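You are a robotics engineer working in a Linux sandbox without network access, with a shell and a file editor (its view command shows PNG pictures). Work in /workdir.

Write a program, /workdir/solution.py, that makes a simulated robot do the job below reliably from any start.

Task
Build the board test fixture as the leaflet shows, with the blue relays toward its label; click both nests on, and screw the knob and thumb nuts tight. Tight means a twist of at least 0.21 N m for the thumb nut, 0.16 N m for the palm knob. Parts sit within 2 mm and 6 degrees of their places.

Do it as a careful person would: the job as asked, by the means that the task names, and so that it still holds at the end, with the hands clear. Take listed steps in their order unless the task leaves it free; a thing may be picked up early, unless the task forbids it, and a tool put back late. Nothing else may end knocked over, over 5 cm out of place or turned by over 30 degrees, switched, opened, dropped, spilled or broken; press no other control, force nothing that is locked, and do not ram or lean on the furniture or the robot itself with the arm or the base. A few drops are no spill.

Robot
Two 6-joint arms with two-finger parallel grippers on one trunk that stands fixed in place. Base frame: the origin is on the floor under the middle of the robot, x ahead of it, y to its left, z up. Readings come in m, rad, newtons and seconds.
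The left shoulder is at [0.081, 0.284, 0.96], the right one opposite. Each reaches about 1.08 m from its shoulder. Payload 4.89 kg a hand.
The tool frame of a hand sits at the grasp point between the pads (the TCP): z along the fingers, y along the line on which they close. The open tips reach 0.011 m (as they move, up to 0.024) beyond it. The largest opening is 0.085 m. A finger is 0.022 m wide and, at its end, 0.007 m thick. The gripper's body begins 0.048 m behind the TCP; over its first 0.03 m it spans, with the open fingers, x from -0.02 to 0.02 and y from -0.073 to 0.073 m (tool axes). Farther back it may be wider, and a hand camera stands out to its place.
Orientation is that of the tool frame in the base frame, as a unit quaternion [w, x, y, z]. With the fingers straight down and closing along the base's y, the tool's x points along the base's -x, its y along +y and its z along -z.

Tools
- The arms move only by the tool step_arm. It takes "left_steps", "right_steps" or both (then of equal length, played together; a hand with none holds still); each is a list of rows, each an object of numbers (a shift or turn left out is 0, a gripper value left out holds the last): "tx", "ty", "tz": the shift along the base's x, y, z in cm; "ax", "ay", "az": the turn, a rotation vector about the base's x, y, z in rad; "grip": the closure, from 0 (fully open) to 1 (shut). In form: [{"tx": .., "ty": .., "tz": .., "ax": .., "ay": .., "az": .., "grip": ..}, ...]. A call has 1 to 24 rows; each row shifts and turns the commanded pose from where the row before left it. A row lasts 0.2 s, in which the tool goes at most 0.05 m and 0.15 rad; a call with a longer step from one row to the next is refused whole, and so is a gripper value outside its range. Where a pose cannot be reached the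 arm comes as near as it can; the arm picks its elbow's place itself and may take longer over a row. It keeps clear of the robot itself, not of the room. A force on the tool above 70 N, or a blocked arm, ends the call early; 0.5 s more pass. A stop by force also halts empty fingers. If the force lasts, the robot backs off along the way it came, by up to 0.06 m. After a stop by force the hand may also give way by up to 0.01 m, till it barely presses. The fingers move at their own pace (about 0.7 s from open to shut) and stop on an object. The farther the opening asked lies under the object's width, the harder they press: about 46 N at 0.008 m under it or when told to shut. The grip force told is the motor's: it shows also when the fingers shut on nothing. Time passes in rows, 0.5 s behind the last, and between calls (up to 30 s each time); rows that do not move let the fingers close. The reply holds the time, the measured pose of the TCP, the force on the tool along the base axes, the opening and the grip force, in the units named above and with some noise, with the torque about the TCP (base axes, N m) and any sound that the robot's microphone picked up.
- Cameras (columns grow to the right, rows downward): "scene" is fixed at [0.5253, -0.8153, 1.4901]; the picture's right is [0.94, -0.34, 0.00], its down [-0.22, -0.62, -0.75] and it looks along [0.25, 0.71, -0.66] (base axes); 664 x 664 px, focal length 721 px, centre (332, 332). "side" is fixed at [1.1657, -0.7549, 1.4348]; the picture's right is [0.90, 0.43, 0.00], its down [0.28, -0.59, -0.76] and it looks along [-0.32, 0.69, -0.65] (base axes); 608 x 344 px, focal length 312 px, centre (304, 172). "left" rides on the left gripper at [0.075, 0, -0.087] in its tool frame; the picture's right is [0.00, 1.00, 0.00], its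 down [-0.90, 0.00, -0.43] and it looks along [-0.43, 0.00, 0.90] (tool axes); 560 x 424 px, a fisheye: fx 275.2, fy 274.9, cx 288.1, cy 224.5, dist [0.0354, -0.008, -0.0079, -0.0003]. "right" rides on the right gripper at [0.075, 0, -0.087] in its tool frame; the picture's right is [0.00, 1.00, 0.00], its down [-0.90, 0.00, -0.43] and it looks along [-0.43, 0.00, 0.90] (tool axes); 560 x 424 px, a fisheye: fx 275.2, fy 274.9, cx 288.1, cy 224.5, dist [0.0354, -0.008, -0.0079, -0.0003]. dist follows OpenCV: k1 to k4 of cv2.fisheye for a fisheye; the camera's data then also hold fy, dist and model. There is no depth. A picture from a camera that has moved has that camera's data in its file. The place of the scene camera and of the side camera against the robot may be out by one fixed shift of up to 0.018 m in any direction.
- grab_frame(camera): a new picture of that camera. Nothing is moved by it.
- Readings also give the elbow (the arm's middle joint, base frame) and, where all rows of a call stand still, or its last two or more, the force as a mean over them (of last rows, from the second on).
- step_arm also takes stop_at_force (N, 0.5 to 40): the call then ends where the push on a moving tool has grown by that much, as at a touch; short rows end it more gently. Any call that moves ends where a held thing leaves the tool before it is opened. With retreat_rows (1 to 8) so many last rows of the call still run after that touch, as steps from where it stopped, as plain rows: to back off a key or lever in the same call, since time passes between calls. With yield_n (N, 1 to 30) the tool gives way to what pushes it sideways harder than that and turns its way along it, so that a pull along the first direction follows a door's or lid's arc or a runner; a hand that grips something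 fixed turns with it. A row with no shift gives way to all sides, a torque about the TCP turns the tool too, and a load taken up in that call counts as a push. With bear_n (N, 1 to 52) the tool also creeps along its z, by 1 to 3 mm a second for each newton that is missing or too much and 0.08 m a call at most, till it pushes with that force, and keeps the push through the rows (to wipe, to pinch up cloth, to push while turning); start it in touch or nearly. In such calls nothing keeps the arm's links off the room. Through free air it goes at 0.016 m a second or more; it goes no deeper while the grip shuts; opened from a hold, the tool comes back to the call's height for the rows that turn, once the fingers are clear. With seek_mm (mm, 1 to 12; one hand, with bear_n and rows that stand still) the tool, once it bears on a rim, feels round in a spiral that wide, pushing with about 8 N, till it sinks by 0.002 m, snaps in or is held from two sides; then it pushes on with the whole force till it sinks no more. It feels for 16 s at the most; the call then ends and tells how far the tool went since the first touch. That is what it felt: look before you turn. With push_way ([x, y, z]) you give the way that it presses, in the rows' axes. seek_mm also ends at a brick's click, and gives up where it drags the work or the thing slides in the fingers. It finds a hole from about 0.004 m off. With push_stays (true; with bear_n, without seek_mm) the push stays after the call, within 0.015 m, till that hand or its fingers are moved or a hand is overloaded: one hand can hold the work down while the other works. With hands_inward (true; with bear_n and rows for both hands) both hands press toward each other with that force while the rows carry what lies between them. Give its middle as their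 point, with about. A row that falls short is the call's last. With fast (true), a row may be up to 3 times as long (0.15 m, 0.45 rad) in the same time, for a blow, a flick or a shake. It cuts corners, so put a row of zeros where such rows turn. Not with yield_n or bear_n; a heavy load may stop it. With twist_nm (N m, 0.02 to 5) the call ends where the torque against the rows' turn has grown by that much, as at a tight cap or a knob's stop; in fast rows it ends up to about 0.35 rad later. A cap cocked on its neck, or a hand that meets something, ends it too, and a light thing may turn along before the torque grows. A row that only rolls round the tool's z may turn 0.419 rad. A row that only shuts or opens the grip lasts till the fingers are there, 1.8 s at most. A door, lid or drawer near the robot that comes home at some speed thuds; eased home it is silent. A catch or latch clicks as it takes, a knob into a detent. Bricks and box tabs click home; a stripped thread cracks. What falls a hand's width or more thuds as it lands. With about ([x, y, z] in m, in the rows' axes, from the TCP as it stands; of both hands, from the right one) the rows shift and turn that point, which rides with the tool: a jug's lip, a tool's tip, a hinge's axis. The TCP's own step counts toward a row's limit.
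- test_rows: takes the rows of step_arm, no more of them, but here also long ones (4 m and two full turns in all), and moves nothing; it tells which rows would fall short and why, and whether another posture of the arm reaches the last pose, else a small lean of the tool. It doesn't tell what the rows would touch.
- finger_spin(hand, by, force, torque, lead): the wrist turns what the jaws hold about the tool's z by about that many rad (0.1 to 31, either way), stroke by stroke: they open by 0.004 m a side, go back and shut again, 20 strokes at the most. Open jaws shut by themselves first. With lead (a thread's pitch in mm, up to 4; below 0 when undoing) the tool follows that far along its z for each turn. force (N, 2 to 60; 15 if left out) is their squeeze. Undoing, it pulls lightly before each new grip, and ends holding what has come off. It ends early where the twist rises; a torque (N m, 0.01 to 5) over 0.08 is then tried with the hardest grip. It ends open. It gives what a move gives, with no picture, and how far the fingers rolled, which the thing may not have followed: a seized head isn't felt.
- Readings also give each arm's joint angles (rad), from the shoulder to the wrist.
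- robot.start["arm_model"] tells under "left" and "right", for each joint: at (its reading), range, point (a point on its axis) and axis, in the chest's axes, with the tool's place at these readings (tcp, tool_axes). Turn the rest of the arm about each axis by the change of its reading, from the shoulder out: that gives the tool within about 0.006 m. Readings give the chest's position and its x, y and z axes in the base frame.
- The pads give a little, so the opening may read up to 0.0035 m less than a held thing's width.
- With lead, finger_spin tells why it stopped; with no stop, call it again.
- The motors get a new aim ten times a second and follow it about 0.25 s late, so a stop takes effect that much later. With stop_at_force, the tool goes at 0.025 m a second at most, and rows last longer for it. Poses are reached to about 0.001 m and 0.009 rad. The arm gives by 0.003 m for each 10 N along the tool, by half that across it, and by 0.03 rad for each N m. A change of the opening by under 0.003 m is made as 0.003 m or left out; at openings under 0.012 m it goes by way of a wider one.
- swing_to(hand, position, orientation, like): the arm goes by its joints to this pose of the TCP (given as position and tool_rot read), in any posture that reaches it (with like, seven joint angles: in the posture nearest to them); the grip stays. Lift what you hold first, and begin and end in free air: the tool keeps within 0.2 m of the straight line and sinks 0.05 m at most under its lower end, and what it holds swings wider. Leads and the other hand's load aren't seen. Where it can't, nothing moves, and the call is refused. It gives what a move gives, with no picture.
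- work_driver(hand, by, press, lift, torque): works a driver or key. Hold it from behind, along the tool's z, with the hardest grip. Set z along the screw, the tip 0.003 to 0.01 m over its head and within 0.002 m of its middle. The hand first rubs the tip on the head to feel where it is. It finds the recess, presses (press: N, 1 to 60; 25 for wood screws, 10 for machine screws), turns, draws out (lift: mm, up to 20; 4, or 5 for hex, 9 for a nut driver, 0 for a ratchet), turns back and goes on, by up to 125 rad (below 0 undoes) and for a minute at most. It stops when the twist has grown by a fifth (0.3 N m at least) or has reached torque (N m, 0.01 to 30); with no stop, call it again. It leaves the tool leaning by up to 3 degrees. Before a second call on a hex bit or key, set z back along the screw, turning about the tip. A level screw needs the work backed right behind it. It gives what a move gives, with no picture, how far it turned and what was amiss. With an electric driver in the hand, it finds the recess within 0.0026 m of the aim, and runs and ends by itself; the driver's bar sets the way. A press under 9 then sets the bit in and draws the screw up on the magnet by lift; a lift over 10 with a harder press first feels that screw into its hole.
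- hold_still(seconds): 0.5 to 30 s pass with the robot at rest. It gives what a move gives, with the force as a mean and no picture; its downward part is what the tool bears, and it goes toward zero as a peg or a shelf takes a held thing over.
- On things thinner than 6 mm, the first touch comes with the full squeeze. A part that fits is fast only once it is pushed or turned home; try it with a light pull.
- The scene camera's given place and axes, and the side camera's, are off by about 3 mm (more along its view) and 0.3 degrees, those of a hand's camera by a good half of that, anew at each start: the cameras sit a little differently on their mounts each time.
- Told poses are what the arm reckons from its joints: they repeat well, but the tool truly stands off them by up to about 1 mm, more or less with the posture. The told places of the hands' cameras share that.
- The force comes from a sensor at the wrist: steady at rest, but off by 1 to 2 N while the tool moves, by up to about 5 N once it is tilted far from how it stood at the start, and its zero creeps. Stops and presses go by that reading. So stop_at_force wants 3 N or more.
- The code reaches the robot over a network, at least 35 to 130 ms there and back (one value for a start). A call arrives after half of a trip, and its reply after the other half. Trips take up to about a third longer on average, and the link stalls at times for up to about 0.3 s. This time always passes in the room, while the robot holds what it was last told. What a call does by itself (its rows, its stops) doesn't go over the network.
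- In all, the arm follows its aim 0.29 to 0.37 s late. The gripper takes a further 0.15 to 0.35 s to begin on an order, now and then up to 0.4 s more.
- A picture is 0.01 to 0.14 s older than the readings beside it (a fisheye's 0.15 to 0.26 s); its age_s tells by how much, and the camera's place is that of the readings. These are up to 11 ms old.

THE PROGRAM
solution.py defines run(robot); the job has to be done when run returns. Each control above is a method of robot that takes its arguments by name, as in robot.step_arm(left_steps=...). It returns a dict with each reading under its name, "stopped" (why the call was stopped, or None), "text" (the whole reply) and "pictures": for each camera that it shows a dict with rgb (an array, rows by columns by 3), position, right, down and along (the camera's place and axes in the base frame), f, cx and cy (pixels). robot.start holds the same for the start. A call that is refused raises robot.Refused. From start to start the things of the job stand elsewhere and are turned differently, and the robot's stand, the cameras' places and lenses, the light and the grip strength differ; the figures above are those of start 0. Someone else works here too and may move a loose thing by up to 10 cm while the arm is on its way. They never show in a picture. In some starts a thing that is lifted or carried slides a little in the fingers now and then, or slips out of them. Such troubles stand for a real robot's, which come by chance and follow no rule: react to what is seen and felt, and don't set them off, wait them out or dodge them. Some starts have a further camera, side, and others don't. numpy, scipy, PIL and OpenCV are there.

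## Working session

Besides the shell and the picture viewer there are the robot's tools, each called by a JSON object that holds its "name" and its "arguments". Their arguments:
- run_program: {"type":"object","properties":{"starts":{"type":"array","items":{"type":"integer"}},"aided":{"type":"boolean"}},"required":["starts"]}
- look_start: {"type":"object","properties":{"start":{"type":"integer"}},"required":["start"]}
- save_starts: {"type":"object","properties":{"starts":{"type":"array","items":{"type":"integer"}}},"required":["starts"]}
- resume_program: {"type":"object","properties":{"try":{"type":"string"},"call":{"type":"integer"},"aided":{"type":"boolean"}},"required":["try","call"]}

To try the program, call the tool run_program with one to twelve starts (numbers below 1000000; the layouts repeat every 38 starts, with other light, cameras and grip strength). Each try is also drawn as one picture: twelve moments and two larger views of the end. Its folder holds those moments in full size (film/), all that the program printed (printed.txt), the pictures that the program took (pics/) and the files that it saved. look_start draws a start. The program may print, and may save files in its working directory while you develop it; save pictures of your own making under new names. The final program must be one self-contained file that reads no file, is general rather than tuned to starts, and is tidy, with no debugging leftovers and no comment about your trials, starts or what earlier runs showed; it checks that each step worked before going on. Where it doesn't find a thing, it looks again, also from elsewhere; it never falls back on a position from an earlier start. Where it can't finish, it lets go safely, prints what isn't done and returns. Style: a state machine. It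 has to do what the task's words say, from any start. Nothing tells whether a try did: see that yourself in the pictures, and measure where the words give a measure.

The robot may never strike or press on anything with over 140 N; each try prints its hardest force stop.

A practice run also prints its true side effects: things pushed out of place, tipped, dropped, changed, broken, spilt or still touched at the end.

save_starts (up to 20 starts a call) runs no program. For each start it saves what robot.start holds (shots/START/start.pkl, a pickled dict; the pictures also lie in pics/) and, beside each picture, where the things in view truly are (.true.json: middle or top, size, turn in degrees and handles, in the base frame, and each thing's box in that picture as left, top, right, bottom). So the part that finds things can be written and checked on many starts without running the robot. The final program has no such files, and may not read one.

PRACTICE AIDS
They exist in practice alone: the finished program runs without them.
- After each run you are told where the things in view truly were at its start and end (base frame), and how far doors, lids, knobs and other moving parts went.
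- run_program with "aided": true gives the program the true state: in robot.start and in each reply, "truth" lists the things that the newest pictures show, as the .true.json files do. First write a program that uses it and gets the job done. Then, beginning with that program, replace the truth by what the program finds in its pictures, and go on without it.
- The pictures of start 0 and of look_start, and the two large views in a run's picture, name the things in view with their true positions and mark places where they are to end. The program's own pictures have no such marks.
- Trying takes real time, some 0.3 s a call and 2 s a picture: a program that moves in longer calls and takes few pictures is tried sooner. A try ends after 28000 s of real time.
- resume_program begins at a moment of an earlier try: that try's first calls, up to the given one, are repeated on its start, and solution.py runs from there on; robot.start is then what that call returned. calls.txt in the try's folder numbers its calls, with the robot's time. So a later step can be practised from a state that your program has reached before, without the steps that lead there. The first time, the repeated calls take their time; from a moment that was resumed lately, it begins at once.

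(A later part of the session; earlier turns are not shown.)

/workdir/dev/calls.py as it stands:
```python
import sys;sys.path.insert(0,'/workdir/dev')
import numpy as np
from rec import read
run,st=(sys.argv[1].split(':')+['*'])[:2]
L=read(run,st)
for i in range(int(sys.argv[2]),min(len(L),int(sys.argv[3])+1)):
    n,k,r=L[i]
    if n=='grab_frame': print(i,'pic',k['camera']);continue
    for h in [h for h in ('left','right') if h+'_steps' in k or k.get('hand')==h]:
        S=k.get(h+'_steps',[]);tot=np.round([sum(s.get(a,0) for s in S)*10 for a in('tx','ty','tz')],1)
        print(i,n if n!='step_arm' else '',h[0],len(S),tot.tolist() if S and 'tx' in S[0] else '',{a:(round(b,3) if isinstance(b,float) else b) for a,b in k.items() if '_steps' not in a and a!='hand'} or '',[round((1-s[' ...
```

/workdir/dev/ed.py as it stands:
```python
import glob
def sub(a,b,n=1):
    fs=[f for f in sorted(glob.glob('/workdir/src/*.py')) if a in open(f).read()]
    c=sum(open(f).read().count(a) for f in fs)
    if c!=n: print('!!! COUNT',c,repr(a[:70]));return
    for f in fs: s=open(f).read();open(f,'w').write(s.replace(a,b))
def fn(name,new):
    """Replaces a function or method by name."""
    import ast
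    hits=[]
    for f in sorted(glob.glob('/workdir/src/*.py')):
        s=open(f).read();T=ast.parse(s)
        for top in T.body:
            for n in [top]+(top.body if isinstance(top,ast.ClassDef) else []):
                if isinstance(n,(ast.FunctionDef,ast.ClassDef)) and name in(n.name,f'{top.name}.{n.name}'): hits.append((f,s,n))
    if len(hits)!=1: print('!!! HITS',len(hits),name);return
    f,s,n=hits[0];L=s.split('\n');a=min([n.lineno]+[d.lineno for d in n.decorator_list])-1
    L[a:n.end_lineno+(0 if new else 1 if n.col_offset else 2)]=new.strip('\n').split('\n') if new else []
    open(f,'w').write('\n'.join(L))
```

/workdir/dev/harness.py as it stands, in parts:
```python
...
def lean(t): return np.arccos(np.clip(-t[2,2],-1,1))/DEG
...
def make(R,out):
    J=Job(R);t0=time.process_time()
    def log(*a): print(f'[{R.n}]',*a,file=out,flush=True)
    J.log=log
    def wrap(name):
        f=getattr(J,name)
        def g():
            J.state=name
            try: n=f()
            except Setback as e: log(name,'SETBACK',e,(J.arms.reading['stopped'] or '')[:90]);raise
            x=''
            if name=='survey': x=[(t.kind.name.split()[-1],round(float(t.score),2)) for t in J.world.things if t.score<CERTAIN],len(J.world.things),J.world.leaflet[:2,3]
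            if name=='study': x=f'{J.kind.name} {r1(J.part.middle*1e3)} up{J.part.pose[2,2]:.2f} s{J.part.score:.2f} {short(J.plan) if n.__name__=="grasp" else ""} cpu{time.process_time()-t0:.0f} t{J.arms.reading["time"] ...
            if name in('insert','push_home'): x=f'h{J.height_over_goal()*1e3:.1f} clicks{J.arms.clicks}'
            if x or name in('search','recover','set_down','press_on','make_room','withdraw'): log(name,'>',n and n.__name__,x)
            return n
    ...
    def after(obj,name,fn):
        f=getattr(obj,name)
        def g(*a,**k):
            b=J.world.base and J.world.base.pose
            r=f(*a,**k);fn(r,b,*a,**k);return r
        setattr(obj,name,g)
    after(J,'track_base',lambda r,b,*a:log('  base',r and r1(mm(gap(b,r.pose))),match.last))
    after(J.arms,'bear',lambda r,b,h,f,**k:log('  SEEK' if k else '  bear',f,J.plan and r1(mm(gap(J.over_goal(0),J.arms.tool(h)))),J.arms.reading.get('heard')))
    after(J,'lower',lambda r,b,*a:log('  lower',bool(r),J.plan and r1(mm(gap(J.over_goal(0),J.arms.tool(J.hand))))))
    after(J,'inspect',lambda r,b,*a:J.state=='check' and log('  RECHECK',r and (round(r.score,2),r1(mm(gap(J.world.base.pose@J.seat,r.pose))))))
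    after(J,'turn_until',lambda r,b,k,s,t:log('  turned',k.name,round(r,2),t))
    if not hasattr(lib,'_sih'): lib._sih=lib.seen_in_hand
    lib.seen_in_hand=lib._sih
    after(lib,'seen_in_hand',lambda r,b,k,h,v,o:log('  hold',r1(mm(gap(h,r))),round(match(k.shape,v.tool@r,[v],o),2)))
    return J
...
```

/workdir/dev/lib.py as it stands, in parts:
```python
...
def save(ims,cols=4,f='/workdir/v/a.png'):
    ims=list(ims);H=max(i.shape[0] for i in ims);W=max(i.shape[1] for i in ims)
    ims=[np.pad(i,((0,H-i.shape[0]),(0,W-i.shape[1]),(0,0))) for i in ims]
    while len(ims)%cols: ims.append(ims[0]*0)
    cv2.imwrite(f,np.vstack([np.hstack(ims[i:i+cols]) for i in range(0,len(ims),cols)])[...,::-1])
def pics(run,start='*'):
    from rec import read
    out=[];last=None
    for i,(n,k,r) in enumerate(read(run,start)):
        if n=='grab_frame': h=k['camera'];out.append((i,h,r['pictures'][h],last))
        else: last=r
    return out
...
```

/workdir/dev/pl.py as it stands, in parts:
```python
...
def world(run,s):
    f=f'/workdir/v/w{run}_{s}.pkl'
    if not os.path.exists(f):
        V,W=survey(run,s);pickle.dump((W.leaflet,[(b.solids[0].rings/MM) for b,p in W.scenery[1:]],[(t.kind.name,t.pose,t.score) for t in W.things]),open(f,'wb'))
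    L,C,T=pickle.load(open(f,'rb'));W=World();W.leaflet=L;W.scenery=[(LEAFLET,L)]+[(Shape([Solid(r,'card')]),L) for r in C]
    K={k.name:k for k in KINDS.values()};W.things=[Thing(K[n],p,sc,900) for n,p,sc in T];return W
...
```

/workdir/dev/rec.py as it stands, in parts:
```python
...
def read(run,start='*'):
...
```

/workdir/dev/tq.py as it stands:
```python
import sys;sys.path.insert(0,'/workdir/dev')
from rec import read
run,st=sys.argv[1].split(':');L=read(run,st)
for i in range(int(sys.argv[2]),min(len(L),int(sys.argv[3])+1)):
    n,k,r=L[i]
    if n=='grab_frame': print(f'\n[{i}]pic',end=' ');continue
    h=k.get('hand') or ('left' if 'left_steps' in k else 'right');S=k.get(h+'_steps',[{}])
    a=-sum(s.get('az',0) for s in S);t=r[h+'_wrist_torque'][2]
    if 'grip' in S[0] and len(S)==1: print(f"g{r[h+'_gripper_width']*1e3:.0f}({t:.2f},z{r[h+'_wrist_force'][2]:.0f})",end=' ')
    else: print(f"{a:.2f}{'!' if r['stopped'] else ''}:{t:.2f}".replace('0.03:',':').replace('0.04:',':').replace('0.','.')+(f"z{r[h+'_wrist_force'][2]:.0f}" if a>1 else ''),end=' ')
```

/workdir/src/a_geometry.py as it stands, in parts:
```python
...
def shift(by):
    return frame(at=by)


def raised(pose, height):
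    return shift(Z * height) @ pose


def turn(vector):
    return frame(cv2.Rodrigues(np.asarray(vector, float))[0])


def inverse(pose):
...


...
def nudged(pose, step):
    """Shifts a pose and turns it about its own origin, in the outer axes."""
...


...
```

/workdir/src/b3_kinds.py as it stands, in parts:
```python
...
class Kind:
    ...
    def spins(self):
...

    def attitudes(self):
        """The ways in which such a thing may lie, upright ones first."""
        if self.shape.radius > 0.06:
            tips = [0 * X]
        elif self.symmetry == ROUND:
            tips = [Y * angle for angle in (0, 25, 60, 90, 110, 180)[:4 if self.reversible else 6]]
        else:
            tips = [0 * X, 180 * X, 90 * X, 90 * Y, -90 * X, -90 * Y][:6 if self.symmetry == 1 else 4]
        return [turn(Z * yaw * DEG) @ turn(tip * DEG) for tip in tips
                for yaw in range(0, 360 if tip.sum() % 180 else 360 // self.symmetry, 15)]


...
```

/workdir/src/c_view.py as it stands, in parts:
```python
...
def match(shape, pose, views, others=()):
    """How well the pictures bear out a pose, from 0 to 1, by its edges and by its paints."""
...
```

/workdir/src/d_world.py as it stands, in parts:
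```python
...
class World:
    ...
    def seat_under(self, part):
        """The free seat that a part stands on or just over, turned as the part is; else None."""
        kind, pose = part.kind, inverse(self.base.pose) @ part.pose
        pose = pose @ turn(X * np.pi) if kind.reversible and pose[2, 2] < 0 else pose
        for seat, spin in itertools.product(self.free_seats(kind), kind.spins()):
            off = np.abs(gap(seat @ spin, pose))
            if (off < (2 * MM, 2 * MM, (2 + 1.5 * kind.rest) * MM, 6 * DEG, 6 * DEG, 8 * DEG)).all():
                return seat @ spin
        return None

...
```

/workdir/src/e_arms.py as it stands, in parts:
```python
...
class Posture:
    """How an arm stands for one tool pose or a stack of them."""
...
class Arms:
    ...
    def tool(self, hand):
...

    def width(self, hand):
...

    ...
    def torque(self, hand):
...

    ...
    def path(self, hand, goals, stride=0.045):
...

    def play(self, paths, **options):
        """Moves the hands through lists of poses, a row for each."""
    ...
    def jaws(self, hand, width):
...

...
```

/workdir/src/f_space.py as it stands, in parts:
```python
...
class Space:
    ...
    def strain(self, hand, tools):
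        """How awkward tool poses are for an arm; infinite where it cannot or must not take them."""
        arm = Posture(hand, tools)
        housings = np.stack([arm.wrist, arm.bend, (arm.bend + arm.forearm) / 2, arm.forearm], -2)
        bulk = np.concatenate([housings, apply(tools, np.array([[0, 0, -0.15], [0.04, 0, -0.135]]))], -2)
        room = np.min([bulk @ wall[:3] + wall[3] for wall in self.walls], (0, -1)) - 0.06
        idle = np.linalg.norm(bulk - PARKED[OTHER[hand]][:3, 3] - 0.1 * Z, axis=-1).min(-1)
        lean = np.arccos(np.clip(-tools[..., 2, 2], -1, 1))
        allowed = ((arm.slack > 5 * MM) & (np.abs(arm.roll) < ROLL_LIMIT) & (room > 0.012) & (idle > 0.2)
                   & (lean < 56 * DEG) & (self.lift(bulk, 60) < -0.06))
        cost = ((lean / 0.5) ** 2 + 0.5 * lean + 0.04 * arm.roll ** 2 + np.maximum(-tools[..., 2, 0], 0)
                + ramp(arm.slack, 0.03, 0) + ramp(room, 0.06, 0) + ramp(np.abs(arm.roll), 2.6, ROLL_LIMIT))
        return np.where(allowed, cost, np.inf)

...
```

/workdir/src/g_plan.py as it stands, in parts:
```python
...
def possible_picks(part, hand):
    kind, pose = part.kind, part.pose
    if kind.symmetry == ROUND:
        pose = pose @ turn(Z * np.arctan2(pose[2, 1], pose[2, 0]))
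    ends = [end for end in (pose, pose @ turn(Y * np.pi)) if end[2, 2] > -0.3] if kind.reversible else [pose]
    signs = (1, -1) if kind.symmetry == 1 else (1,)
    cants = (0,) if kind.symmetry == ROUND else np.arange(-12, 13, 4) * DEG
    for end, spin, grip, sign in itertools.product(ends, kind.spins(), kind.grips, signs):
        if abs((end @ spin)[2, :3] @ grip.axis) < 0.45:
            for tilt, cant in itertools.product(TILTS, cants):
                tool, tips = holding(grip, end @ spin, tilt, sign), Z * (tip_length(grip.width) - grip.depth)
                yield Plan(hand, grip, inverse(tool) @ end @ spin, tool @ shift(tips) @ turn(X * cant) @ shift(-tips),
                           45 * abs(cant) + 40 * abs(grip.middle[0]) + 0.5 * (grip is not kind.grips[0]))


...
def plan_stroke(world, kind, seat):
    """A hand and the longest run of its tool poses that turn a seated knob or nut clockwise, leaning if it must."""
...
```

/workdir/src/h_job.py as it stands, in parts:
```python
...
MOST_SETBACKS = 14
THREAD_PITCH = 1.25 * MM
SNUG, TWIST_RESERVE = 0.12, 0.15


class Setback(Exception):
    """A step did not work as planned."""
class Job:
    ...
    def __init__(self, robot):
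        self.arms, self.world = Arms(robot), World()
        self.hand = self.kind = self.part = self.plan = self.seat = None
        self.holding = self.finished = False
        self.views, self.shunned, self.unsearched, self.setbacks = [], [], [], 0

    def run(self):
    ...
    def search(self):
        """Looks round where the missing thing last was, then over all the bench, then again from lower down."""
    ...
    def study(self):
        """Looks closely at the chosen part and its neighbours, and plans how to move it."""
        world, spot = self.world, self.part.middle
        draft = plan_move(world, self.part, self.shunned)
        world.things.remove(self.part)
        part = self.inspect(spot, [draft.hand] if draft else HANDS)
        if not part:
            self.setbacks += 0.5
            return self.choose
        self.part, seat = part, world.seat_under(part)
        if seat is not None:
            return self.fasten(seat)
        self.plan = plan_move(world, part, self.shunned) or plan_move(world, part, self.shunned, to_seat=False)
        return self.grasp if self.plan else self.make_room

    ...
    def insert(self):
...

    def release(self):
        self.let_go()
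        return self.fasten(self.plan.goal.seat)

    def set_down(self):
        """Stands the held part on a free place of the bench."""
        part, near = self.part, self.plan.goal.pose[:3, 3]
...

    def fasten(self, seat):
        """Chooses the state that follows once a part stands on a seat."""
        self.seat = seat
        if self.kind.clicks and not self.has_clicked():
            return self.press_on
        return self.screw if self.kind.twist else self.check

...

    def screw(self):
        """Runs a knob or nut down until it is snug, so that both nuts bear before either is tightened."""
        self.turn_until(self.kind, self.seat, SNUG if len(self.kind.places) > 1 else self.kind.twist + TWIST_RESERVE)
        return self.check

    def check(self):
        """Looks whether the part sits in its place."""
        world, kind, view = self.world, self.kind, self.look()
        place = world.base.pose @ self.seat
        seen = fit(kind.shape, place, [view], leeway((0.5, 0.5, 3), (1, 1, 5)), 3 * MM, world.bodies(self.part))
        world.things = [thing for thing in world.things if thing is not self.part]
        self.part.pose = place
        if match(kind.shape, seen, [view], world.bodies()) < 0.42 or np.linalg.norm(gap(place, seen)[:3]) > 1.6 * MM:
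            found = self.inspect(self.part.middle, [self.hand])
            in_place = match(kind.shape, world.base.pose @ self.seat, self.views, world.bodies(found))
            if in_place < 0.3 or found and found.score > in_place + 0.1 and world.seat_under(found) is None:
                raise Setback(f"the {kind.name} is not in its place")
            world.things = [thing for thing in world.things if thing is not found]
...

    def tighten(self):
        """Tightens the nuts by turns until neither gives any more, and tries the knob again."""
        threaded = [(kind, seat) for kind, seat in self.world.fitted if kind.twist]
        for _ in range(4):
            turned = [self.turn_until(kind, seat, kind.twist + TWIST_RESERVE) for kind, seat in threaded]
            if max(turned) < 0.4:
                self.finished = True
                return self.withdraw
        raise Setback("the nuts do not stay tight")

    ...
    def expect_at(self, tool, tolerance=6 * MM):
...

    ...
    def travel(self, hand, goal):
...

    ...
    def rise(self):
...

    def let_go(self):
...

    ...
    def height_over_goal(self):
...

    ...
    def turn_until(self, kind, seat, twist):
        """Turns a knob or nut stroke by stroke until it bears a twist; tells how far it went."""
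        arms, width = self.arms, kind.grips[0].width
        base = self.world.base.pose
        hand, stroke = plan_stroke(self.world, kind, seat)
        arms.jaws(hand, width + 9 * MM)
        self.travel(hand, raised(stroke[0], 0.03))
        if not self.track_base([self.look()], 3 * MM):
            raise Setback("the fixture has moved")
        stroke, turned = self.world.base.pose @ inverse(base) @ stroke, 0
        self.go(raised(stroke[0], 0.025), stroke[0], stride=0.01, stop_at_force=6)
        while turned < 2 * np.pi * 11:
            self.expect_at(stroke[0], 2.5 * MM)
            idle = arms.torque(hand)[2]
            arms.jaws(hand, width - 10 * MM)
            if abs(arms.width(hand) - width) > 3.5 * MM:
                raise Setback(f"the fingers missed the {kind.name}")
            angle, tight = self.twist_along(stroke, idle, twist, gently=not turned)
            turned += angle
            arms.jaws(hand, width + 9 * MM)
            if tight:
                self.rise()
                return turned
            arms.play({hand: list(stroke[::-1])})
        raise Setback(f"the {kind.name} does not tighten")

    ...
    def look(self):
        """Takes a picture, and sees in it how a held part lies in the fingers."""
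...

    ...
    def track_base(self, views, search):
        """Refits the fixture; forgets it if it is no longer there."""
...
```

```bash
cd /workdir
cat > /tmp/e.py <<'E'
import sys;sys.path.insert(0,'dev')
from ed import *
sub('''    def attitudes(self):''','''    def ends(self, pose):
        """A pose and, if either end may be up, the same with the ends swapped."""
        swapped = pose @ shift(self.shape.middle) @ turn(Y * np.pi) @ shift(-self.shape.middle)
        return [end for end in (pose, swapped) if end[2, 2] > -0.3] if self.reversible else [pose]

    def attitudes(self):''')
sub('''    ends = [end for end in (pose, pose @ turn(Y * np.pi)) if end[2, 2] > -0.3] if kind.reversible else [pose]
''','')
sub("itertools.product(ends, kind.spins()","itertools.product(kind.ends(pose), kind.spins()")
sub('''        kind, pose = part.kind, inverse(self.base.pose) @ part.pose
        pose = pose @ turn(X * np.pi) if kind.reversible and pose[2, 2] < 0 else pose
''','''        kind, pose = part.kind, inverse(self.base.pose) @ part.kind.ends(part.pose)[0]
''')
sub('''        idle = np.linalg.norm(bulk - PARKED[OTHER[hand]][:3, 3] - 0.1 * Z, axis=-1).min(-1)
''','''        links = np.concatenate([bulk, 0.75 * housings + 0.25 * ARM_AXIS[hand]], -2)
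        idle = np.linalg.norm(links[..., :2] - PARKED[OTHER[hand]][:2, 3], axis=-1).min(-1)
''')
sub("(idle > 0.2)","(idle > 0.18)")
sub('''THREAD_PITCH = 1.25 * MM
SNUG, TWIST_RESERVE = 0.12, 0.15
''','''THREAD_PITCH = 1.1 * MM
TWIST_RESERVE = 0.17
''')
sub("self.holding = self.finished = False\n","self.holding = self.finished = False\n        self.free_thread = 0\n")
sub("            return self.fasten(seat)\n","            return self.fasten(seat, 0)\n")
fn('Job.release','''
    def release(self):
        height = self.height_over_goal()
        self.let_go()
        return self.fasten(self.plan.goal.seat, height)
''')
sub('''    def fasten(self, seat):
        """Chooses the state that follows once a part stands on a seat."""
        self.seat = seat
''','''    def fasten(self, seat, height):
        """Chooses the state that follows once a part stands at some height over its seat."""
        self.seat, self.free_thread = seat, height - 1.2 * MM
''')
fn('screw','''
    def screw(self):
        """Spins a knob or nut down its free thread with a light grip; the nuts are tightened once both are on."""
        kind, angle = self.kind, 2 * np.pi * self.free_thread / THREAD_PITCH
        stroke = self.reach_for(kind, self.seat)
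        pace = 3 if stroke[0, 2, 2] < -0.999 else 1
        while angle > 0.5:
            poses = stroke[:int(angle / STROKE_STEP) + 1:pace]
            self.pinch(kind, 2.5 * MM)
            stopped = self.arms.play({self.hand: [*poses[1:], poses[-1]]}, fast=pace > 1, twist_nm=0.25)
            self.wind_back(kind, poses[:self.nearest(poses) + 1], fast=pace > 1)
            angle -= angle if stopped else (len(poses) - 1) * pace * STROKE_STEP
        if len(kind.places) == 1:
            self.turn_tight(kind, stroke)
        self.rise()
        return self.check
''')
fn('tighten','''
    def tighten(self):
        """Tightens one nut, the other, and the first once more."""
        for kind, seat in self.world.fitted[-1:] + self.world.fitted[-2:]:
            self.turn_tight(kind, self.reach_for(kind, seat))
            self.rise()
        self.finished = True
        return self.withdraw
''')
fn('twist_along','')
fn('turn_until','''
    # ------------------------------------------------------------ turning

    def reach_for(self, kind, seat):
        """Sets the open fingers round a knob or nut and returns the stroke with which they can turn it."""
        base = self.world.base.pose
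        hand, stroke = plan_stroke(self.world, kind, seat)
        self.arms.jaws(hand, kind.grips[0].width + 9 * MM)
        self.travel(hand, raised(stroke[0], 0.03))
        if not self.track_base([self.look()], 3 * MM):
            raise Setback("the fixture has moved")
        stroke = self.world.base.pose @ inverse(base) @ stroke
        self.go(raised(stroke[0], 0.025), stroke[0], stride=0.01, stop_at_force=6)
        self.expect_at(stroke[0], 2.5 * MM)
        return stroke

    def pinch(self, kind, squeeze):
        self.arms.jaws(self.hand, kind.grips[0].width - squeeze)
        if self.arms.width(self.hand) < kind.grips[0].width - 4 * MM:
            raise Setback(f"the fingers missed the {kind.name}")

    def wind_back(self, kind, poses, **options):
        self.arms.jaws(self.hand, kind.grips[0].width + 9 * MM)
        self.arms.play({self.hand: [*poses[-2::-1], poses[0]]}, **options)
        self.expect_at(poses[0], 2.5 * MM)

    def nearest(self, poses):
        """Which pose of a stroke the hand has got to, by the roll of its wrist."""
        roll = Posture(self.hand, self.arms.tool(self.hand)).roll
        return np.abs(Posture(self.hand, np.array(poses)).roll - roll).argmin()

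    def turn_tight(self, kind, stroke):
        """Turns on, in small steps wherever the thread resists, until the wrist feels the twist at rest."""
        arms, hand, patience = self.arms, self.hand, 6
        fine = [nudged(a, gap(a, b) * share) for a, b in zip(stroke, stroke[1:]) for share in (0, 0.5)]
        for _ in range(int(60 / (len(stroke) * STROKE_STEP)) + 1):
            idle, at = arms.torque(hand)[2], 0
            self.pinch(kind, 10 * MM)
            while at < len(fine) - 2:
                if patience:
                    stopped, at = arms.play({hand: [fine[at + 1]] * 2}), at + 1
                else:
                    run = fine[at + 2:at + 21:2]
                    stopped = arms.play({hand: run + run[-1:]}, twist_nm=0.15)
                    at = self.nearest(fine) if stopped else at + 2 * len(run)
                felt = arms.torque(hand)[2] - idle
                if felt >= kind.twist + TWIST_RESERVE:
                    arms.jaws(hand, kind.grips[0].width + 9 * MM)
                    return
                patience = 9 if stopped or abs(felt) > 0.2 else max(patience - 1, 0)
            self.wind_back(kind, stroke[:-1])
        raise Setback(f"the {kind.name} does not tighten")
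''')
E
python3 /tmp/e.py
python3 - <<'E'
s=open('/workdir/dev/harness.py').read()
s=s.replace("""    after(J,'turn_until',lambda r,b,k,s,t:log('  turned',k.name,round(r,2),t))
""","""    after(J,'turn_tight',lambda r,b,k,s:log('  tight',k.name,f'lean{lean(s[0]):.0f} n{len(s)} t{J.arms.reading["time"]:.0f} real{(time.time()-T0)/60:.0f}'))
    after(J.arms,'call',lambda r,b,*a,**k:(J.arms.reading.get('heard') not in(None,'snap') and log('  HEARD',J.arms.reading.get('heard')),[log('  SHORT',J.state,v) for x,v in J.arms.reading.items() if 'out of reach' in x]))
""").replace("J=Job(R);t0=time.process_time()","J=Job(R);t0=time.process_time();T0=time.time()").replace("""t{J.arms.reading["time"]:.0f}'
            if name in('insert'""","""t{J.arms.reading["time"]:.0f} real{(time.time()-T0)/60:.0f}'
            if name=='check': log('  check',match.last)
            if name=='choose' and J.kind and J.kind.name==OPT.get('stop'): n=J.withdraw
            if name=='study' and OPT.get('quick') and J.kind.twist: lib.THREAD_PITCH=.012;J.turn_tight=lambda k,s:J.arms.jaws(J.hand,.04)
            if name=='choose' and OPT.get('quick') and not J.kind: n=J.withdraw
            if name in('insert'""").replace("STATES=","OPT={}\nSTATES=",1)
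open('/workdir/dev/harness.py','w').write(s)
E
cat > dev/lg.py <<'E'
"""Condensed log: only what is unusual."""
import sys,glob,re,ast
for a in sys.argv[1:]:
  run,st=(a.split(':')+['*'])[:2]
  for d in sorted(glob.glob(f'/workdir/runs/{int(run):03d}_start{st}')):
    n=int(d.split('start')[-1]);print('==',n,'layout',n%38);L=open(d+'/log.txt').read().splitlines();cur=None;out=[]
    for l in L:
        show=True;v=re.findall(r'\[(-?\d+\.\d+(?:, -?\d+\.\d+){5})\]',l);v=v and [abs(float(x)) for x in v[0].split(',')]
        if 'study > grasp' in l:
            cur=l;show=float(re.search(r' c(\d+\.\d)',l)[1])>4 or 'RELAY' in l or 'up1.00' not in l or float(re.search(r' s(\d\.\d+)',l)[1])<.68
        elif '  hold' in l: show=max(v[:3])>1.5 or max(v[3:])>3
        elif '  base' in l: show=not v or max(v[:3])>2.2 or v[5]>1
        elif '  lower' in l: show='False' in l
        elif 'insert >' in l or 'push_home >' in l or '  bear' in l or '  check' in l or 'recover >' in l: show=False
        elif 'survey' in l: show='([], 21' not in l
        if show:
            if cur and cur!=l: out.append(cur)
            cur=None;out.append(l)
    last=[l for l in L if 'real' in l][-1:]
    out=[re.sub(r' cpu\d+ t\d+ real\d+|study > |np.float64|stopped in row|; the commanded.*','',l)[:140] for l in out]
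    print('\n'.join(out if len(out)<26 else out[:20]+['...']+out[-4:]),'|',last and last[0][-24:])
E
cat > solution.py <<'E'
import sys
sys.path.insert(0, '/workdir/dev')
from harness import run, OPT
E
```

```text
(no output)
```

{"name": "run_program", "arguments": {"starts": [41,40,43,45]}}

```text
start 41: the program ran to its end; ended at 432 s after 240 calls; force stops 0; side effects: none; picture: runs/019_start41/film.png
truly, at the start (base frame, m): fixture base middle [0.564, -0.071, 0.791], turned -55.0 degrees; relay board middle [0.55, -0.53, 0.748], turned -58.0 degrees; brass pillar middle [0.765, 0.041, 0.76], turned 167.0 degrees; brass pillar middle [0.532, 0.256, 0.768], turned -25.0 degrees; brass pillar middle [0.816, -0.007, 0.76], turned -165.0 degrees; brass pillar middle [0.602, 0.294, 0.746], turned -87.0 degrees; probe plate middle [0.749, -0.297, 0.764], turned -88.0 degrees; press plate middle [0.659, -0.3, 0.769], turned -88.0 degrees; probe block middle [0.638, 0.458, 0.749], turned 88.0 degrees; spring sleeve middle [0.584, 0.105, 0.755], turned -54.0 degrees; presser pin middle [0.518, 0.156, 0.756], turned 123.0 degrees; probe block middle [0.694, -0.071, 0.749], turned -21.0 degrees; spring sleeve middle [0.563, 0.149, 0.755], turned 56.0 degrees; presser pin middle [0.771, -0.008, 0.756], turned -60.0 degrees; board nest middle [0.514, 0.257, 0.745], turned -60.0 degrees; thumb nut middle [0.646, -0.483, 0.747], turned 8.0 degrees
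truly, at the end (base frame, m): fixture base middle [0.564, -0.071, 0.791], turned -55.0 degrees; relay board middle [0.564, -0.072, 0.768], turned -54.0 degrees; brass pillar middle [0.55, -0.018, 0.77], turned 170.0 degrees; brass pillar middle [0.61, -0.103, 0.77], turned -124.0 degrees; brass pillar middle [0.579, -0.124, 0.77], turned -146.0 degrees; brass pillar middle [0.512, -0.045, 0.763], turned -175.0 degrees; probe plate middle [0.749, -0.297, 0.764], turned -88.0 degrees; press plate middle [0.659, -0.3, 0.769], turned -88.0 degrees; probe block middle [0.638, 0.458, 0.749], turned 88.0 degrees; spring sleeve middle [0.584, 0.105, 0.755], turned -54.0 degrees; presser pin middle [0.518, 0.156, 0.756], turned 123.0 degrees; probe block middle [0.694, -0.071, 0.749], turned -21.0 degrees; spring sleeve middle [0.563, 0.149, 0.755], turned 56.0 degrees; presser pin middle [0.771, -0.008, 0.756], turned -60.0 degrees; board nest middle [0.514, 0.257, 0.745], turned -60.0 degrees; thumb nut middle [0.646, -0.483, 0.747], turned 8.0 degrees
grasp: the relay board has moved
check: the pillar is not in its place
make_room: no way to grip the pillar
make_room: no way to grip the pillar
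make_room: no way to grip the pillar
make_room: no way to grip the pillar
make_room: no way to grip the pillar
make_room: no way to grip the pillar
make_room: no way to grip the pillar
make_room: no way to grip the pillar
make_room: no way to grip the pillar
make_room: no way to grip the pillar
make_room: no way to grip the pillar
make_room: no way to grip the pillar
make_room: no way to grip the pillar
Not done: pillar, probe plate, probe block, probe block, nest, nest, sleeve, sleeve, press plate, presser pin, presser pin, palm knob, thumb nut, thumb nut, tightening the nuts

start 40: the program ran to its end; ended at 623 s after 252 calls; force stops 0; side effects: none; picture: runs/019_start40/film.png
truly, at the start (base frame, m): fixture base middle [0.758, -0.072, 0.791], turned -109.0 degrees; relay board middle [0.548, -0.367, 0.753], turned -156.0 degrees; brass pillar middle [0.565, 0.285, 0.76], turned -174.0 degrees; brass pillar middle [0.624, 0.279, 0.751], turned -150.0 degrees; brass pillar middle [0.89, 0.136, 0.76], turned -60.0 degrees; brass pillar middle [0.839, 0.358, 0.76], turned 51.0 degrees; probe plate middle [0.784, -0.31, 0.764], turned -96.0 degrees; press plate middle [0.694, -0.3, 0.769], turned -96.0 degrees; probe block middle [0.873, -0.023, 0.749], turned -52.0 degrees; spring sleeve middle [0.557, 0.389, 0.755], turned 97.0 degrees; presser pin middle [0.87, 0.314, 0.756], turned -89.0 degrees; probe block middle [0.641, 0.165, 0.749], turned 144.0 degrees; spring sleeve middle [0.578, 0.085, 0.755], turned 152.0 degrees; presser pin middle [0.792, 0.084, 0.756], turned -179.0 degrees; board nest middle [0.625, 0.273, 0.745], turned -125.0 degrees; thumb nut middle [0.651, -0.457, 0.747], turned -36.0 degrees
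truly, at the end (base frame, m): fixture base middle [0.758, -0.072, 0.791], turned -109.0 degrees; relay board middle [0.758, -0.073, 0.768], turned -109.0 degrees; brass pillar middle [0.723, -0.115, 0.77], turned 115.0 degrees; brass pillar middle [0.753, -0.01, 0.763], turned 143.0 degrees; brass pillar middle [0.793, -0.029, 0.77], turned -125.0 degrees; brass pillar middle [0.759, -0.127, 0.77], turned 69.0 degrees; probe plate middle [0.784, -0.31, 0.764], turned -96.0 degrees; press plate middle [0.694, -0.3, 0.769], turned -96.0 degrees; probe block middle [0.873, -0.023, 0.749], turned -52.0 degrees; spring sleeve middle [0.557, 0.389, 0.755], turned 97.0 degrees; probe block middle [0.641, 0.165, 0.749], turned 144.0 degrees; spring sleeve middle [0.578, 0.085, 0.755], turned 152.0 degrees; presser pin middle [0.792, 0.084, 0.756], turned -179.0 degrees; board nest middle [0.625, 0.273, 0.745], turned -125.0 degrees; thumb nut middle [0.651, -0.457, 0.747], turned -36.0 degrees; board nest middle [0.611, 0.38, 0.745], turned -178.0 degrees
check: the pillar is not in its place
make_room: no way to grip the pillar
make_room: no way to grip the pillar
make_room: no way to grip the pillar
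make_room: no way to grip the pillar
make_room: no way to grip the pillar
make_room: no way to grip the pillar
make_room: no way to grip the pillar
make_room: no way to grip the pillar
make_room: no way to grip the pillar
make_room: no way to grip the pillar
make_room: no way to grip the pillar
make_room: no way to grip the pillar
make_room: no way to grip the pillar
Not done: pillar, probe plate, probe block, probe block, nest, nest, sleeve, sleeve, press plate, presser pin, presser pin, palm knob, thumb nut, thumb nut, tightening the nuts

start 43: the program ran to its end; ended at 908 s after 502 calls; force stops 0; side effects: none; picture: runs/019_start43/film.png
truly, at the start (base frame, m): fixture base middle [0.721, -0.079, 0.791], turned -168.0 degrees; relay board middle [0.627, -0.25, 0.752], turned 90.0 degrees; brass pillar middle [0.892, 0.295, 0.76], turned 45.0 degrees; brass pillar middle [0.948, 0.101, 0.76], turned 100.0 degrees; brass pillar middle [0.952, -0.055, 0.76], turned -109.0 degrees; brass pillar middle [0.677, 0.315, 0.771], turned -48.0 degrees; probe plate middle [0.829, -0.299, 0.764], turned -77.0 degrees; press plate middle [0.742, -0.319, 0.769], turned -77.0 degrees; probe block middle [0.703, 0.172, 0.749], turned -97.0 degrees; spring sleeve middle [0.925, 0.027, 0.755], turned -159.0 degrees; presser pin middle [0.731, 0.098, 0.756], turned 74.0 degrees; probe block middle [0.79, 0.058, 0.749], turned 174.0 degrees; spring sleeve middle [0.64, 0.175, 0.755], turned -160.0 degrees; presser pin middle [0.691, 0.052, 0.756], turned 7.0 degrees; board nest middle [0.702, 0.307, 0.745], turned -104.0 degrees; thumb nut middle [0.623, -0.479, 0.747], turned -32.0 degrees
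truly, at the end (base frame, m): fixture base middle [0.721, -0.079, 0.791], turned -168.0 degrees; relay board middle [0.721, -0.079, 0.768], turned -167.0 degrees; brass pillar middle [0.768, -0.049, 0.77], turned -48.0 degrees; brass pillar middle [0.776, -0.086, 0.77], turned -47.0 degrees; brass pillar middle [0.666, -0.072, 0.77], turned 52.0 degrees; brass pillar middle [0.674, -0.109, 0.77], turned -93.0 degrees; probe plate middle [0.721, -0.079, 0.787], turned 13.0 degrees; press plate middle [0.742, -0.319, 0.769], turned -77.0 degrees; probe block middle [0.746, -0.073, 0.79], turned -168.0 degrees; spring sleeve middle [0.925, 0.027, 0.755], turned -159.0 degrees; presser pin middle [0.731, 0.098, 0.756], turned 74.0 degrees; probe block middle [0.696, -0.085, 0.79], turned -167.0 degrees; spring sleeve middle [0.64, 0.175, 0.755], turned -160.0 degrees; presser pin middle [0.691, 0.052, 0.756], turned 7.0 degrees; board nest middle [0.702, 0.307, 0.745], turned -104.0 degrees; thumb nut middle [0.623, -0.479, 0.747], turned -32.0 degrees
carry: the pillar slipped out
carry: the pillar slipped out
carry: the probe plate slipped out
carry: the probe block slipped out
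search: nothing found
search: nothing found
Not done: probe block, nest, nest, sleeve, sleeve, press plate, presser pin, presser pin, palm knob, thumb nut, thumb nut, tightening the nuts

start 45: the program ran to its end; ended at 1152 s after 668 calls; force stops 0; side effects: none; picture: runs/019_start45/film.png
truly, at the start (base frame, m): fixture base middle [0.837, -0.09, 0.791], turned 105.0 degrees; relay board middle [0.65, -0.136, 0.759], turned 121.0 degrees; brass pillar middle [0.908, 0.274, 0.76], turned 134.0 degrees; brass pillar middle [0.727, 0.135, 0.76], turned 62.0 degrees; brass pillar middle [0.936, 0.091, 0.76], turned 15.0 degrees; brass pillar middle [0.603, 0.064, 0.76], turned -78.0 degrees; probe plate middle [0.856, -0.312, 0.764], turned -88.0 degrees; press plate middle [0.766, -0.315, 0.769], turned -88.0 degrees; probe block middle [0.785, 0.055, 0.749], turned -146.0 degrees; spring sleeve middle [0.655, -0.049, 0.755], turned -70.0 degrees; presser pin middle [0.647, 0.335, 0.756], turned 50.0 degrees; probe block middle [0.711, 0.28, 0.749], turned -84.0 degrees; spring sleeve middle [0.66, 0.04, 0.755], turned -53.0 degrees; presser pin middle [0.774, 0.384, 0.756], turned -130.0 degrees; board nest middle [0.592, 0.24, 0.745], turned 75.0 degrees; thumb nut middle [0.633, -0.118, 0.749], turned -113.0 degrees
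truly, at the end (base frame, m): fixture base middle [0.837, -0.09, 0.791], turned 105.0 degrees; relay board middle [0.837, -0.09, 0.768], turned 105.0 degrees; brass pillar middle [0.869, -0.135, 0.77], turned 0.0 degrees; brass pillar middle [0.832, -0.145, 0.77], turned 4.0 degrees; brass pillar middle [0.805, -0.045, 0.77], turned 64.0 degrees; brass pillar middle [0.842, -0.035, 0.77], turned -150.0 degrees; probe plate middle [0.837, -0.09, 0.787], turned -75.0 degrees; press plate middle [0.837, -0.09, 0.83], turned -75.0 degrees; probe block middle [0.844, -0.115, 0.79], turned 105.0 degrees; spring sleeve middle [0.857, -0.161, 0.806], turned -82.0 degrees; presser pin middle [0.83, -0.064, 0.823], turned -53.0 degrees; probe block middle [0.831, -0.064, 0.79], turned 105.0 degrees; spring sleeve middle [0.818, -0.018, 0.806], turned -43.0 degrees; presser pin middle [0.844, -0.114, 0.823], turned 56.0 degrees; board nest middle [0.831, -0.065, 0.797], turned 105.0 degrees; thumb nut middle [0.632, -0.116, 0.747], turned -112.0 degrees
grasp: the sleeve has moved
screw: the right hand was held up
search: nothing found
search: nothing found
Not done: palm knob, thumb nut, thumb nut, tightening the nuts
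```

```bash
cd /workdir; python3 dev/lg.py 19
```

```text
== 40 layout 2
[28] survey > choose ([('board', 0.59), ('pin', 0.6), ('pin', 0.62)], 21, array([ 0.96, -0.06]))
[32] grasp relay board [547.6, -366.7, 753.2] up0.99 s0.61 r c0.5 lean7/0 g6/6
[81] grasp pillar [622.9, 278.8, 752.9] up0.43 s0.80 l c7.3 lean22/43 g6/6
[91]   hold [2.5, 0.0, 6.0, 0.0, 8.6, 0.0] 0.91
[98]   SEEK 14 [-1.0, 0.5, -3.2, -0.2, 0.5, -0.5] None
[109]   RECHECK ((0.85), [-15.5, -8.7, 11.8, -76.7, -88.2, -127.2])
[109] check SETBACK the pillar is not in its place 
[117] make_room pillar [752.9, -9.1, 761.8] up0.00 s0.85 
[117] make_room SETBACK no way to grip the pillar 
[146] grasp pillar [838.5, 358.1, 759.8] up1.00 s0.81 l c0.5 lean0/0 g6/6
[173] make_room pillar [753.1, -9.2, 762.7] up0.05 s0.83 
[173] make_room SETBACK no way to grip the pillar 
[180] make_room pillar [752.8, -9.4, 761.8] up-0.01 s0.84 
[180] make_room SETBACK no way to grip the pillar 
[187] make_room pillar [752.5, -10.0, 760.4] up0.09 s0.80 
[187] make_room SETBACK no way to grip the pillar 
[194] make_room pillar [754.1, -8.0, 759.7] up0.29 s0.78 
[194] make_room SETBACK no way to grip the pillar 
[201] make_room pillar [753.0, -9.5, 761.8] up-0.02 s0.84 
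[201] make_room SETBACK no way to grip the pillar 
...
[243] make_room SETBACK no way to grip the pillar 
[250] make_room pillar [752.9, -9.4, 760.9] up-0.00 s0.82 
[250] make_room SETBACK no way to grip the pillar 
[252] withdraw > None  | s0.82  cpu85 t616 real11
== 41 layout 3
[32] grasp relay board [549.1, -529.8, 748.5] up1.00 s0.86 r c0.4 lean0/0 g6/6
[36] grasp SETBACK the relay board has moved 
[43] choose relay board [549.1, -529.8, 748.5] up1.00 s0.86 
[120] grasp pillar [601.8, 293.8, 747.4] up-0.00 s0.83 l c9.4 lean45/45 g6/6
[130]   hold [1.6, -0.1, 7.0, 0.0, 9.0, -0.2] 0.91
[137]   SEEK 14 [-4.3, -1.2, -4.3, 1.9, -0.2, -0.4] None
[147]   RECHECK ((0.82), [-5.1, -24.9, 12.7, 11.8, -125.9, -128.1])
[147] check SETBACK the pillar is not in its place 
[152] grasp pillar [531.8, 256.4, 769.5] up1.00 s0.73 l c0.0 lean0/0 g6/6
[178] make_room pillar [511.6, -44.7, 764.3] up-0.01 s0.87 
[178] make_room SETBACK no way to grip the pillar 
[183] make_room pillar [511.4, -44.7, 764.3] up-0.03 s0.87 
[183] make_room SETBACK no way to grip the pillar 
[188] make_room pillar [511.8, -44.9, 763.3] up-0.01 s0.88 
[188] make_room SETBACK no way to grip the pillar 
[193] make_room pillar [511.7, -44.8, 764.3] up-0.00 s0.86 
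[193] make_room SETBACK no way to grip the pillar 
[198] make_room pillar [511.4, -45.0, 765.6] up-0.11 s0.83 
[198] make_room SETBACK no way to grip the pillar 
[203] make_room pillar [511.8, -44.9, 763.4] up-0.01 s0.87 
...
[233] make_room SETBACK no way to grip the pillar 
[238] make_room pillar [511.4, -44.9, 764.0] up-0.02 s0.87 
[238] make_room SETBACK no way to grip the pillar 
[240] withdraw > None  |  s0.87  cpu84 t425 real9
== 43 layout 5
[32] grasp relay board [627.1, -250.3, 753.0] up0.99 s0.92 r c0.6 lean6/1 g6/6
[81] grasp pillar [948.5, 100.0, 760.0] up1.00 s0.92 l c1.6 lean10/10 g6/6
[90] carry SETBACK the pillar slipped out  4 (left hand): the held thing left the tool
[96] grasp pillar [892.2, 294.3, 760.9] up1.00 s0.78 l c0.0 lean0/0 g6/6
[105] carry SETBACK the pillar slipped out  7 (left hand): the held thing left the tool
[111] grasp pillar [677.4, 314.8, 772.4] up1.00 s0.77 l c0.0 lean0/0 g6/6
[136]   RECHECK ((0.65), [5.8, -1.1, -6.8, -3.1, -3.8, 25.7])
[143] search > choose 
[148] grasp pillar [792.9, 135.7, 763.2] up0.00 s0.81 l c9.6 lean52/38 g6/6
[174] grasp pillar [893.7, 65.1, 746.7] up-0.00 s0.76 l c10.5 lean38/52 g6/6
[200] grasp probe plate [829.7, -299.4, 765.0] up1.00 s0.74 r c0.1 lean0/0 g6/6
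[209] carry SETBACK the probe plate slipped out  9 (right hand): the held thing left the tool
[215] search > choose 
[219] grasp probe plate [777.5, -214.8, 757.0] up0.99 s0.71 r c0.3 lean8/6 g6/6
[267] grasp probe block [790.4, 57.1, 749.6] up1.00 s0.91 r c0.5 lean0/0 g6/6
[278] carry SETBACK the probe block slipped out  3 (right hand): the held thing left the tool
[391] search SETBACK nothing found 
[502] search SETBACK nothing found  | 0 g6/6 cpu67 t487 real10
== 45 layout 7
[28] survey > choose ([('board', 0.56)], 20, array([ 1.  , -0.04]))
[32] grasp relay board [649.1, -135.6, 760.1] up0.96 s0.65 r c0.8 lean17/0 g6/6
[185] grasp probe block [711.0, 280.5, 749.0] up1.00 s0.91 l c1.4 lean5/5 g6/6
[202]   SEEK 14 [1.1, -0.2, -0.4, -0.9, 1.6, 0.3] None
[211]   RECHECK None
[293] grasp sleeve [654.8, -48.0, 754.6] up1.00 s0.98 r c0.0 lean0/0 g6/6
[297] grasp SETBACK the sleeve has moved 
[402] grasp presser pin [773.1, 384.2, 756.1] up1.00 s0.94 l c2.2 lean16/16 g6/6
[427]   RECHECK None
[433] grasp palm knob [803.8, -468.1, 757.1] up1.00 s0.95 r c0.0 lean0/0 g6/6
[458] screw SETBACK the right hand was held up 
[564] search SETBACK nothing found 
[668] search SETBACK nothing found  |  g6/6 cpu100 t814 real18
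```

```bash
cd /workdir; sed -n '/^\[81\]/,/^\[109\]/p' runs/019_start40/log.txt; sed -n '/^\[120\]/,/^\[147\]/p' runs/019_start41/log.txt;  sed -n '/^\[148\]/,/^\[200\]/p;/^\[267\]/,/^\[279\]/p' runs/019_start43/log.txt; sed -n '/^\[185\]/,/^\[211\]/p' runs/019_start45/log.txt; python3 dev/calls.py 19:45 455 459 | cut -c1-250; cat > /tmp/t.py <<'E'
import sys;sys.path.insert(0,'dev')
from harness import *
ims=[]
for s,a,b in ((40,83,97),(41,122,136),(43,150,165)):
    P=[x for x in pics(19,s) if a<=x[0]<=b]
    for i,h,p,r in P[:3]:
        ims.append(cv2.resize(np.asarray(p['rgb'])[170:330,208:368],(320,320),interpolation=cv2.INTER_CUBIC))
save(ims,3)
E
python3 /tmp/t.py
```

```text
[81] study > grasp pillar [622.9, 278.8, 752.9] up0.43 s0.80 l c7.3 lean22/43 g6/6 cpu40 t164 real4
[91]   hold [2.5, 0.0, 6.0, 0.0, 8.6, 0.0] 0.91
[91]   base [0.3, -0.2, -0.8, 0.0, -0.1, 0.3] [0.7  0.91]
[95]   hold [0.1, 0.0, 0.1, -0.0, 0.1, 0.1] 0.91
[95]   base [-0.2, -0.1, 0.3, 0.1, -0.0, -0.1] [0.67 0.85]
[97]   lower True [-0.5, -0.2, 4.2, -0.2, -0.4, 0.1]
[98]   SEEK 14 [-1.0, 0.5, -3.2, -0.2, 0.5, -0.5] None
[99]   lower True [-0.2, 0.9, -4.7, -0.2, 0.1, 0.0]
[99] insert > release h-4.7 clicks0
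[109]   RECHECK (np.float64(0.85), [-15.5, -8.7, 11.8, -76.7, -88.2, -127.2])
[120] study > grasp pillar [601.8, 293.8, 747.4] up-0.00 s0.83 l c9.4 lean45/45 g6/6 cpu45 t225 real5
[130]   hold [1.6, -0.1, 7.0, 0.0, 9.0, -0.2] 0.91
[130]   base [-0.1, 0.2, 0.2, 0.2, 0.0, 0.4] [0.6  0.75]
[134]   hold [0.1, 0.1, -0.1, 0.1, 0.2, 0.3] 0.9
[134]   base [0.2, -0.0, -0.2, -0.1, -0.1, -0.2] [0.57 0.79]
[136]   lower True [-0.4, -0.5, 2.6, -0.0, 0.1, -0.2]
[137]   SEEK 14 [-4.3, -1.2, -4.3, 1.9, -0.2, -0.4] None
[138]   lower True [-4.3, -1.2, -4.3, 1.9, -0.2, -0.4]
[138] insert > release h-4.3 clicks0
[147]   RECHECK (np.float64(0.82), [-5.1, -24.9, 12.7, 11.8, -125.9, -128.1])
[148] study > grasp pillar [792.9, 135.7, 763.2] up0.00 s0.81 l c9.6 lean52/38 g6/6 cpu50 t282 real6
[158]   hold [-1.2, 0.1, 0.4, -0.1, -0.9, 0.2] 0.83
[158]   base [0.1, 0.4, -0.5, 0.2, 0.1, 0.1] [0.81 0.85]
[162]   hold [-0.2, 0.0, 0.3, -0.0, -0.3, -0.0] 0.79
[162]   base [-0.1, 0.0, -0.0, 0.0, -0.0, 0.0] [0.78 0.83]
[164]   lower True [-0.5, 0.0, 0.5, -0.1, -0.4, -0.0]
[164] insert > release h0.5 clicks0
[167]   check [0.81 0.64]
[174] study > grasp pillar [893.7, 65.1, 746.7] up-0.00 s0.76 l c10.5 lean38/52 g6/6 cpu53 t329 real7
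[185]   hold [-0.2, 0.4, 0.7, -0.1, 0.3, 0.6] 0.85
[185]   base [-0.3, 0.9, 0.0, 0.1, -0.1, -0.1] [0.77 0.72]
[189]   hold [-0.2, 0.1, 0.4, 0.0, 0.4, 0.1] 0.84
[189]   base [-0.3, -0.3, 0.4, -0.0, 0.1, -0.0] [0.71 0.79]
[191]   lower True [0.4, -0.3, -0.1, 0.1, -0.1, 0.0]
[191] insert > release h-0.1 clicks0
[194]   check [0.78 0.92]
[200] study > grasp probe plate [829.7, -299.4, 765.0] up1.00 s0.74 r c0.1 lean0/0 g6/6 cpu57 t380 real7
[267] study > grasp probe block [790.4, 57.1, 749.6] up1.00 s0.91 r c0.5 lean0/0 g6/6 cpu67 t487 real10
[277]   hold [-0.3, -0.2, 0.4, -0.1, 1.5, -0.1] 0.78
[277]   base [-0.2, -0.0, 0.1, 0.1, 0.0, 0.0] [0.85 0.89]
[278] carry SETBACK the probe block slipped out stopped in row 3 (right hand): the held thing left the tool; the commanded pose is now the
[279] recover > choose 
[185] study > grasp probe block [711.0, 280.5, 749.0] up1.00 s0.91 l c1.4 lean5/5 g6/6 cpu62 t361 real7
[196]   hold [-0.7, 0.0, 0.6, 0.0, 1.0, -0.0] 0.82
[196]   base [0.9, -0.7, 0.2, -0.0, 0.0, -0.4] [0.86 0.87]
[199]   hold [-0.2, -0.0, 0.4, 0.0, 0.3, 0.0] 0.83
[199]   base [-0.0, 0.1, -0.3, -0.0, -0.0, 0.0] [0.84 0.85]
[201]   lower True [0.0, -0.1, 7.8, 0.3, -0.1, -0.2]
[202]   SEEK 14 [1.1, -0.2, -0.4, -0.9, 1.6, 0.3] None
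[203]   lower True [1.1, -0.2, -0.4, -0.9, 1.5, 0.2]
[203] insert > release h-0.4 clicks0
[211]   RECHECK None
455  r 1   [27.0] 851.0 [0.8361, -0.0887, 0.871] w 0.0297 17.9 [-0.7, -0.2, -0.4] [-0.01, -0.09, 0.01]  
456  r 14 [0.2, 0.3, -0.3] {'fast': True, 'twist_nm': 0.25}  854.7 [0.8363, -0.0887, 0.8708] w 0.0297 17.8 [-0.7, -3.1, -0.1] [-0.09, 0.09, -0.04]  
457  r 1   [38.5] 856.0 [0.8362, -0.088, 0.8705] w 0.0385 0.0 [0.0, 0.7, -0.4] [-0.08, 0.01, 0.0]  
458  r 4 [0.1, 0.1, -0.1] {'fast': True}  857.4 [0.8363, -0.0881, 0.8704] w 0.0385 0.1 [-0.5, 0.5, -0.4] [-0.06, -0.06, -0.01]  
459  r 3 [0.0, 0.0, 11.0]   858.9 [0.8362, -0.0881, 0.8814] w 0.0385 0.1 [-0.9, 0.3, -0.6] [-0.05, -0.11, -0.01]  
```

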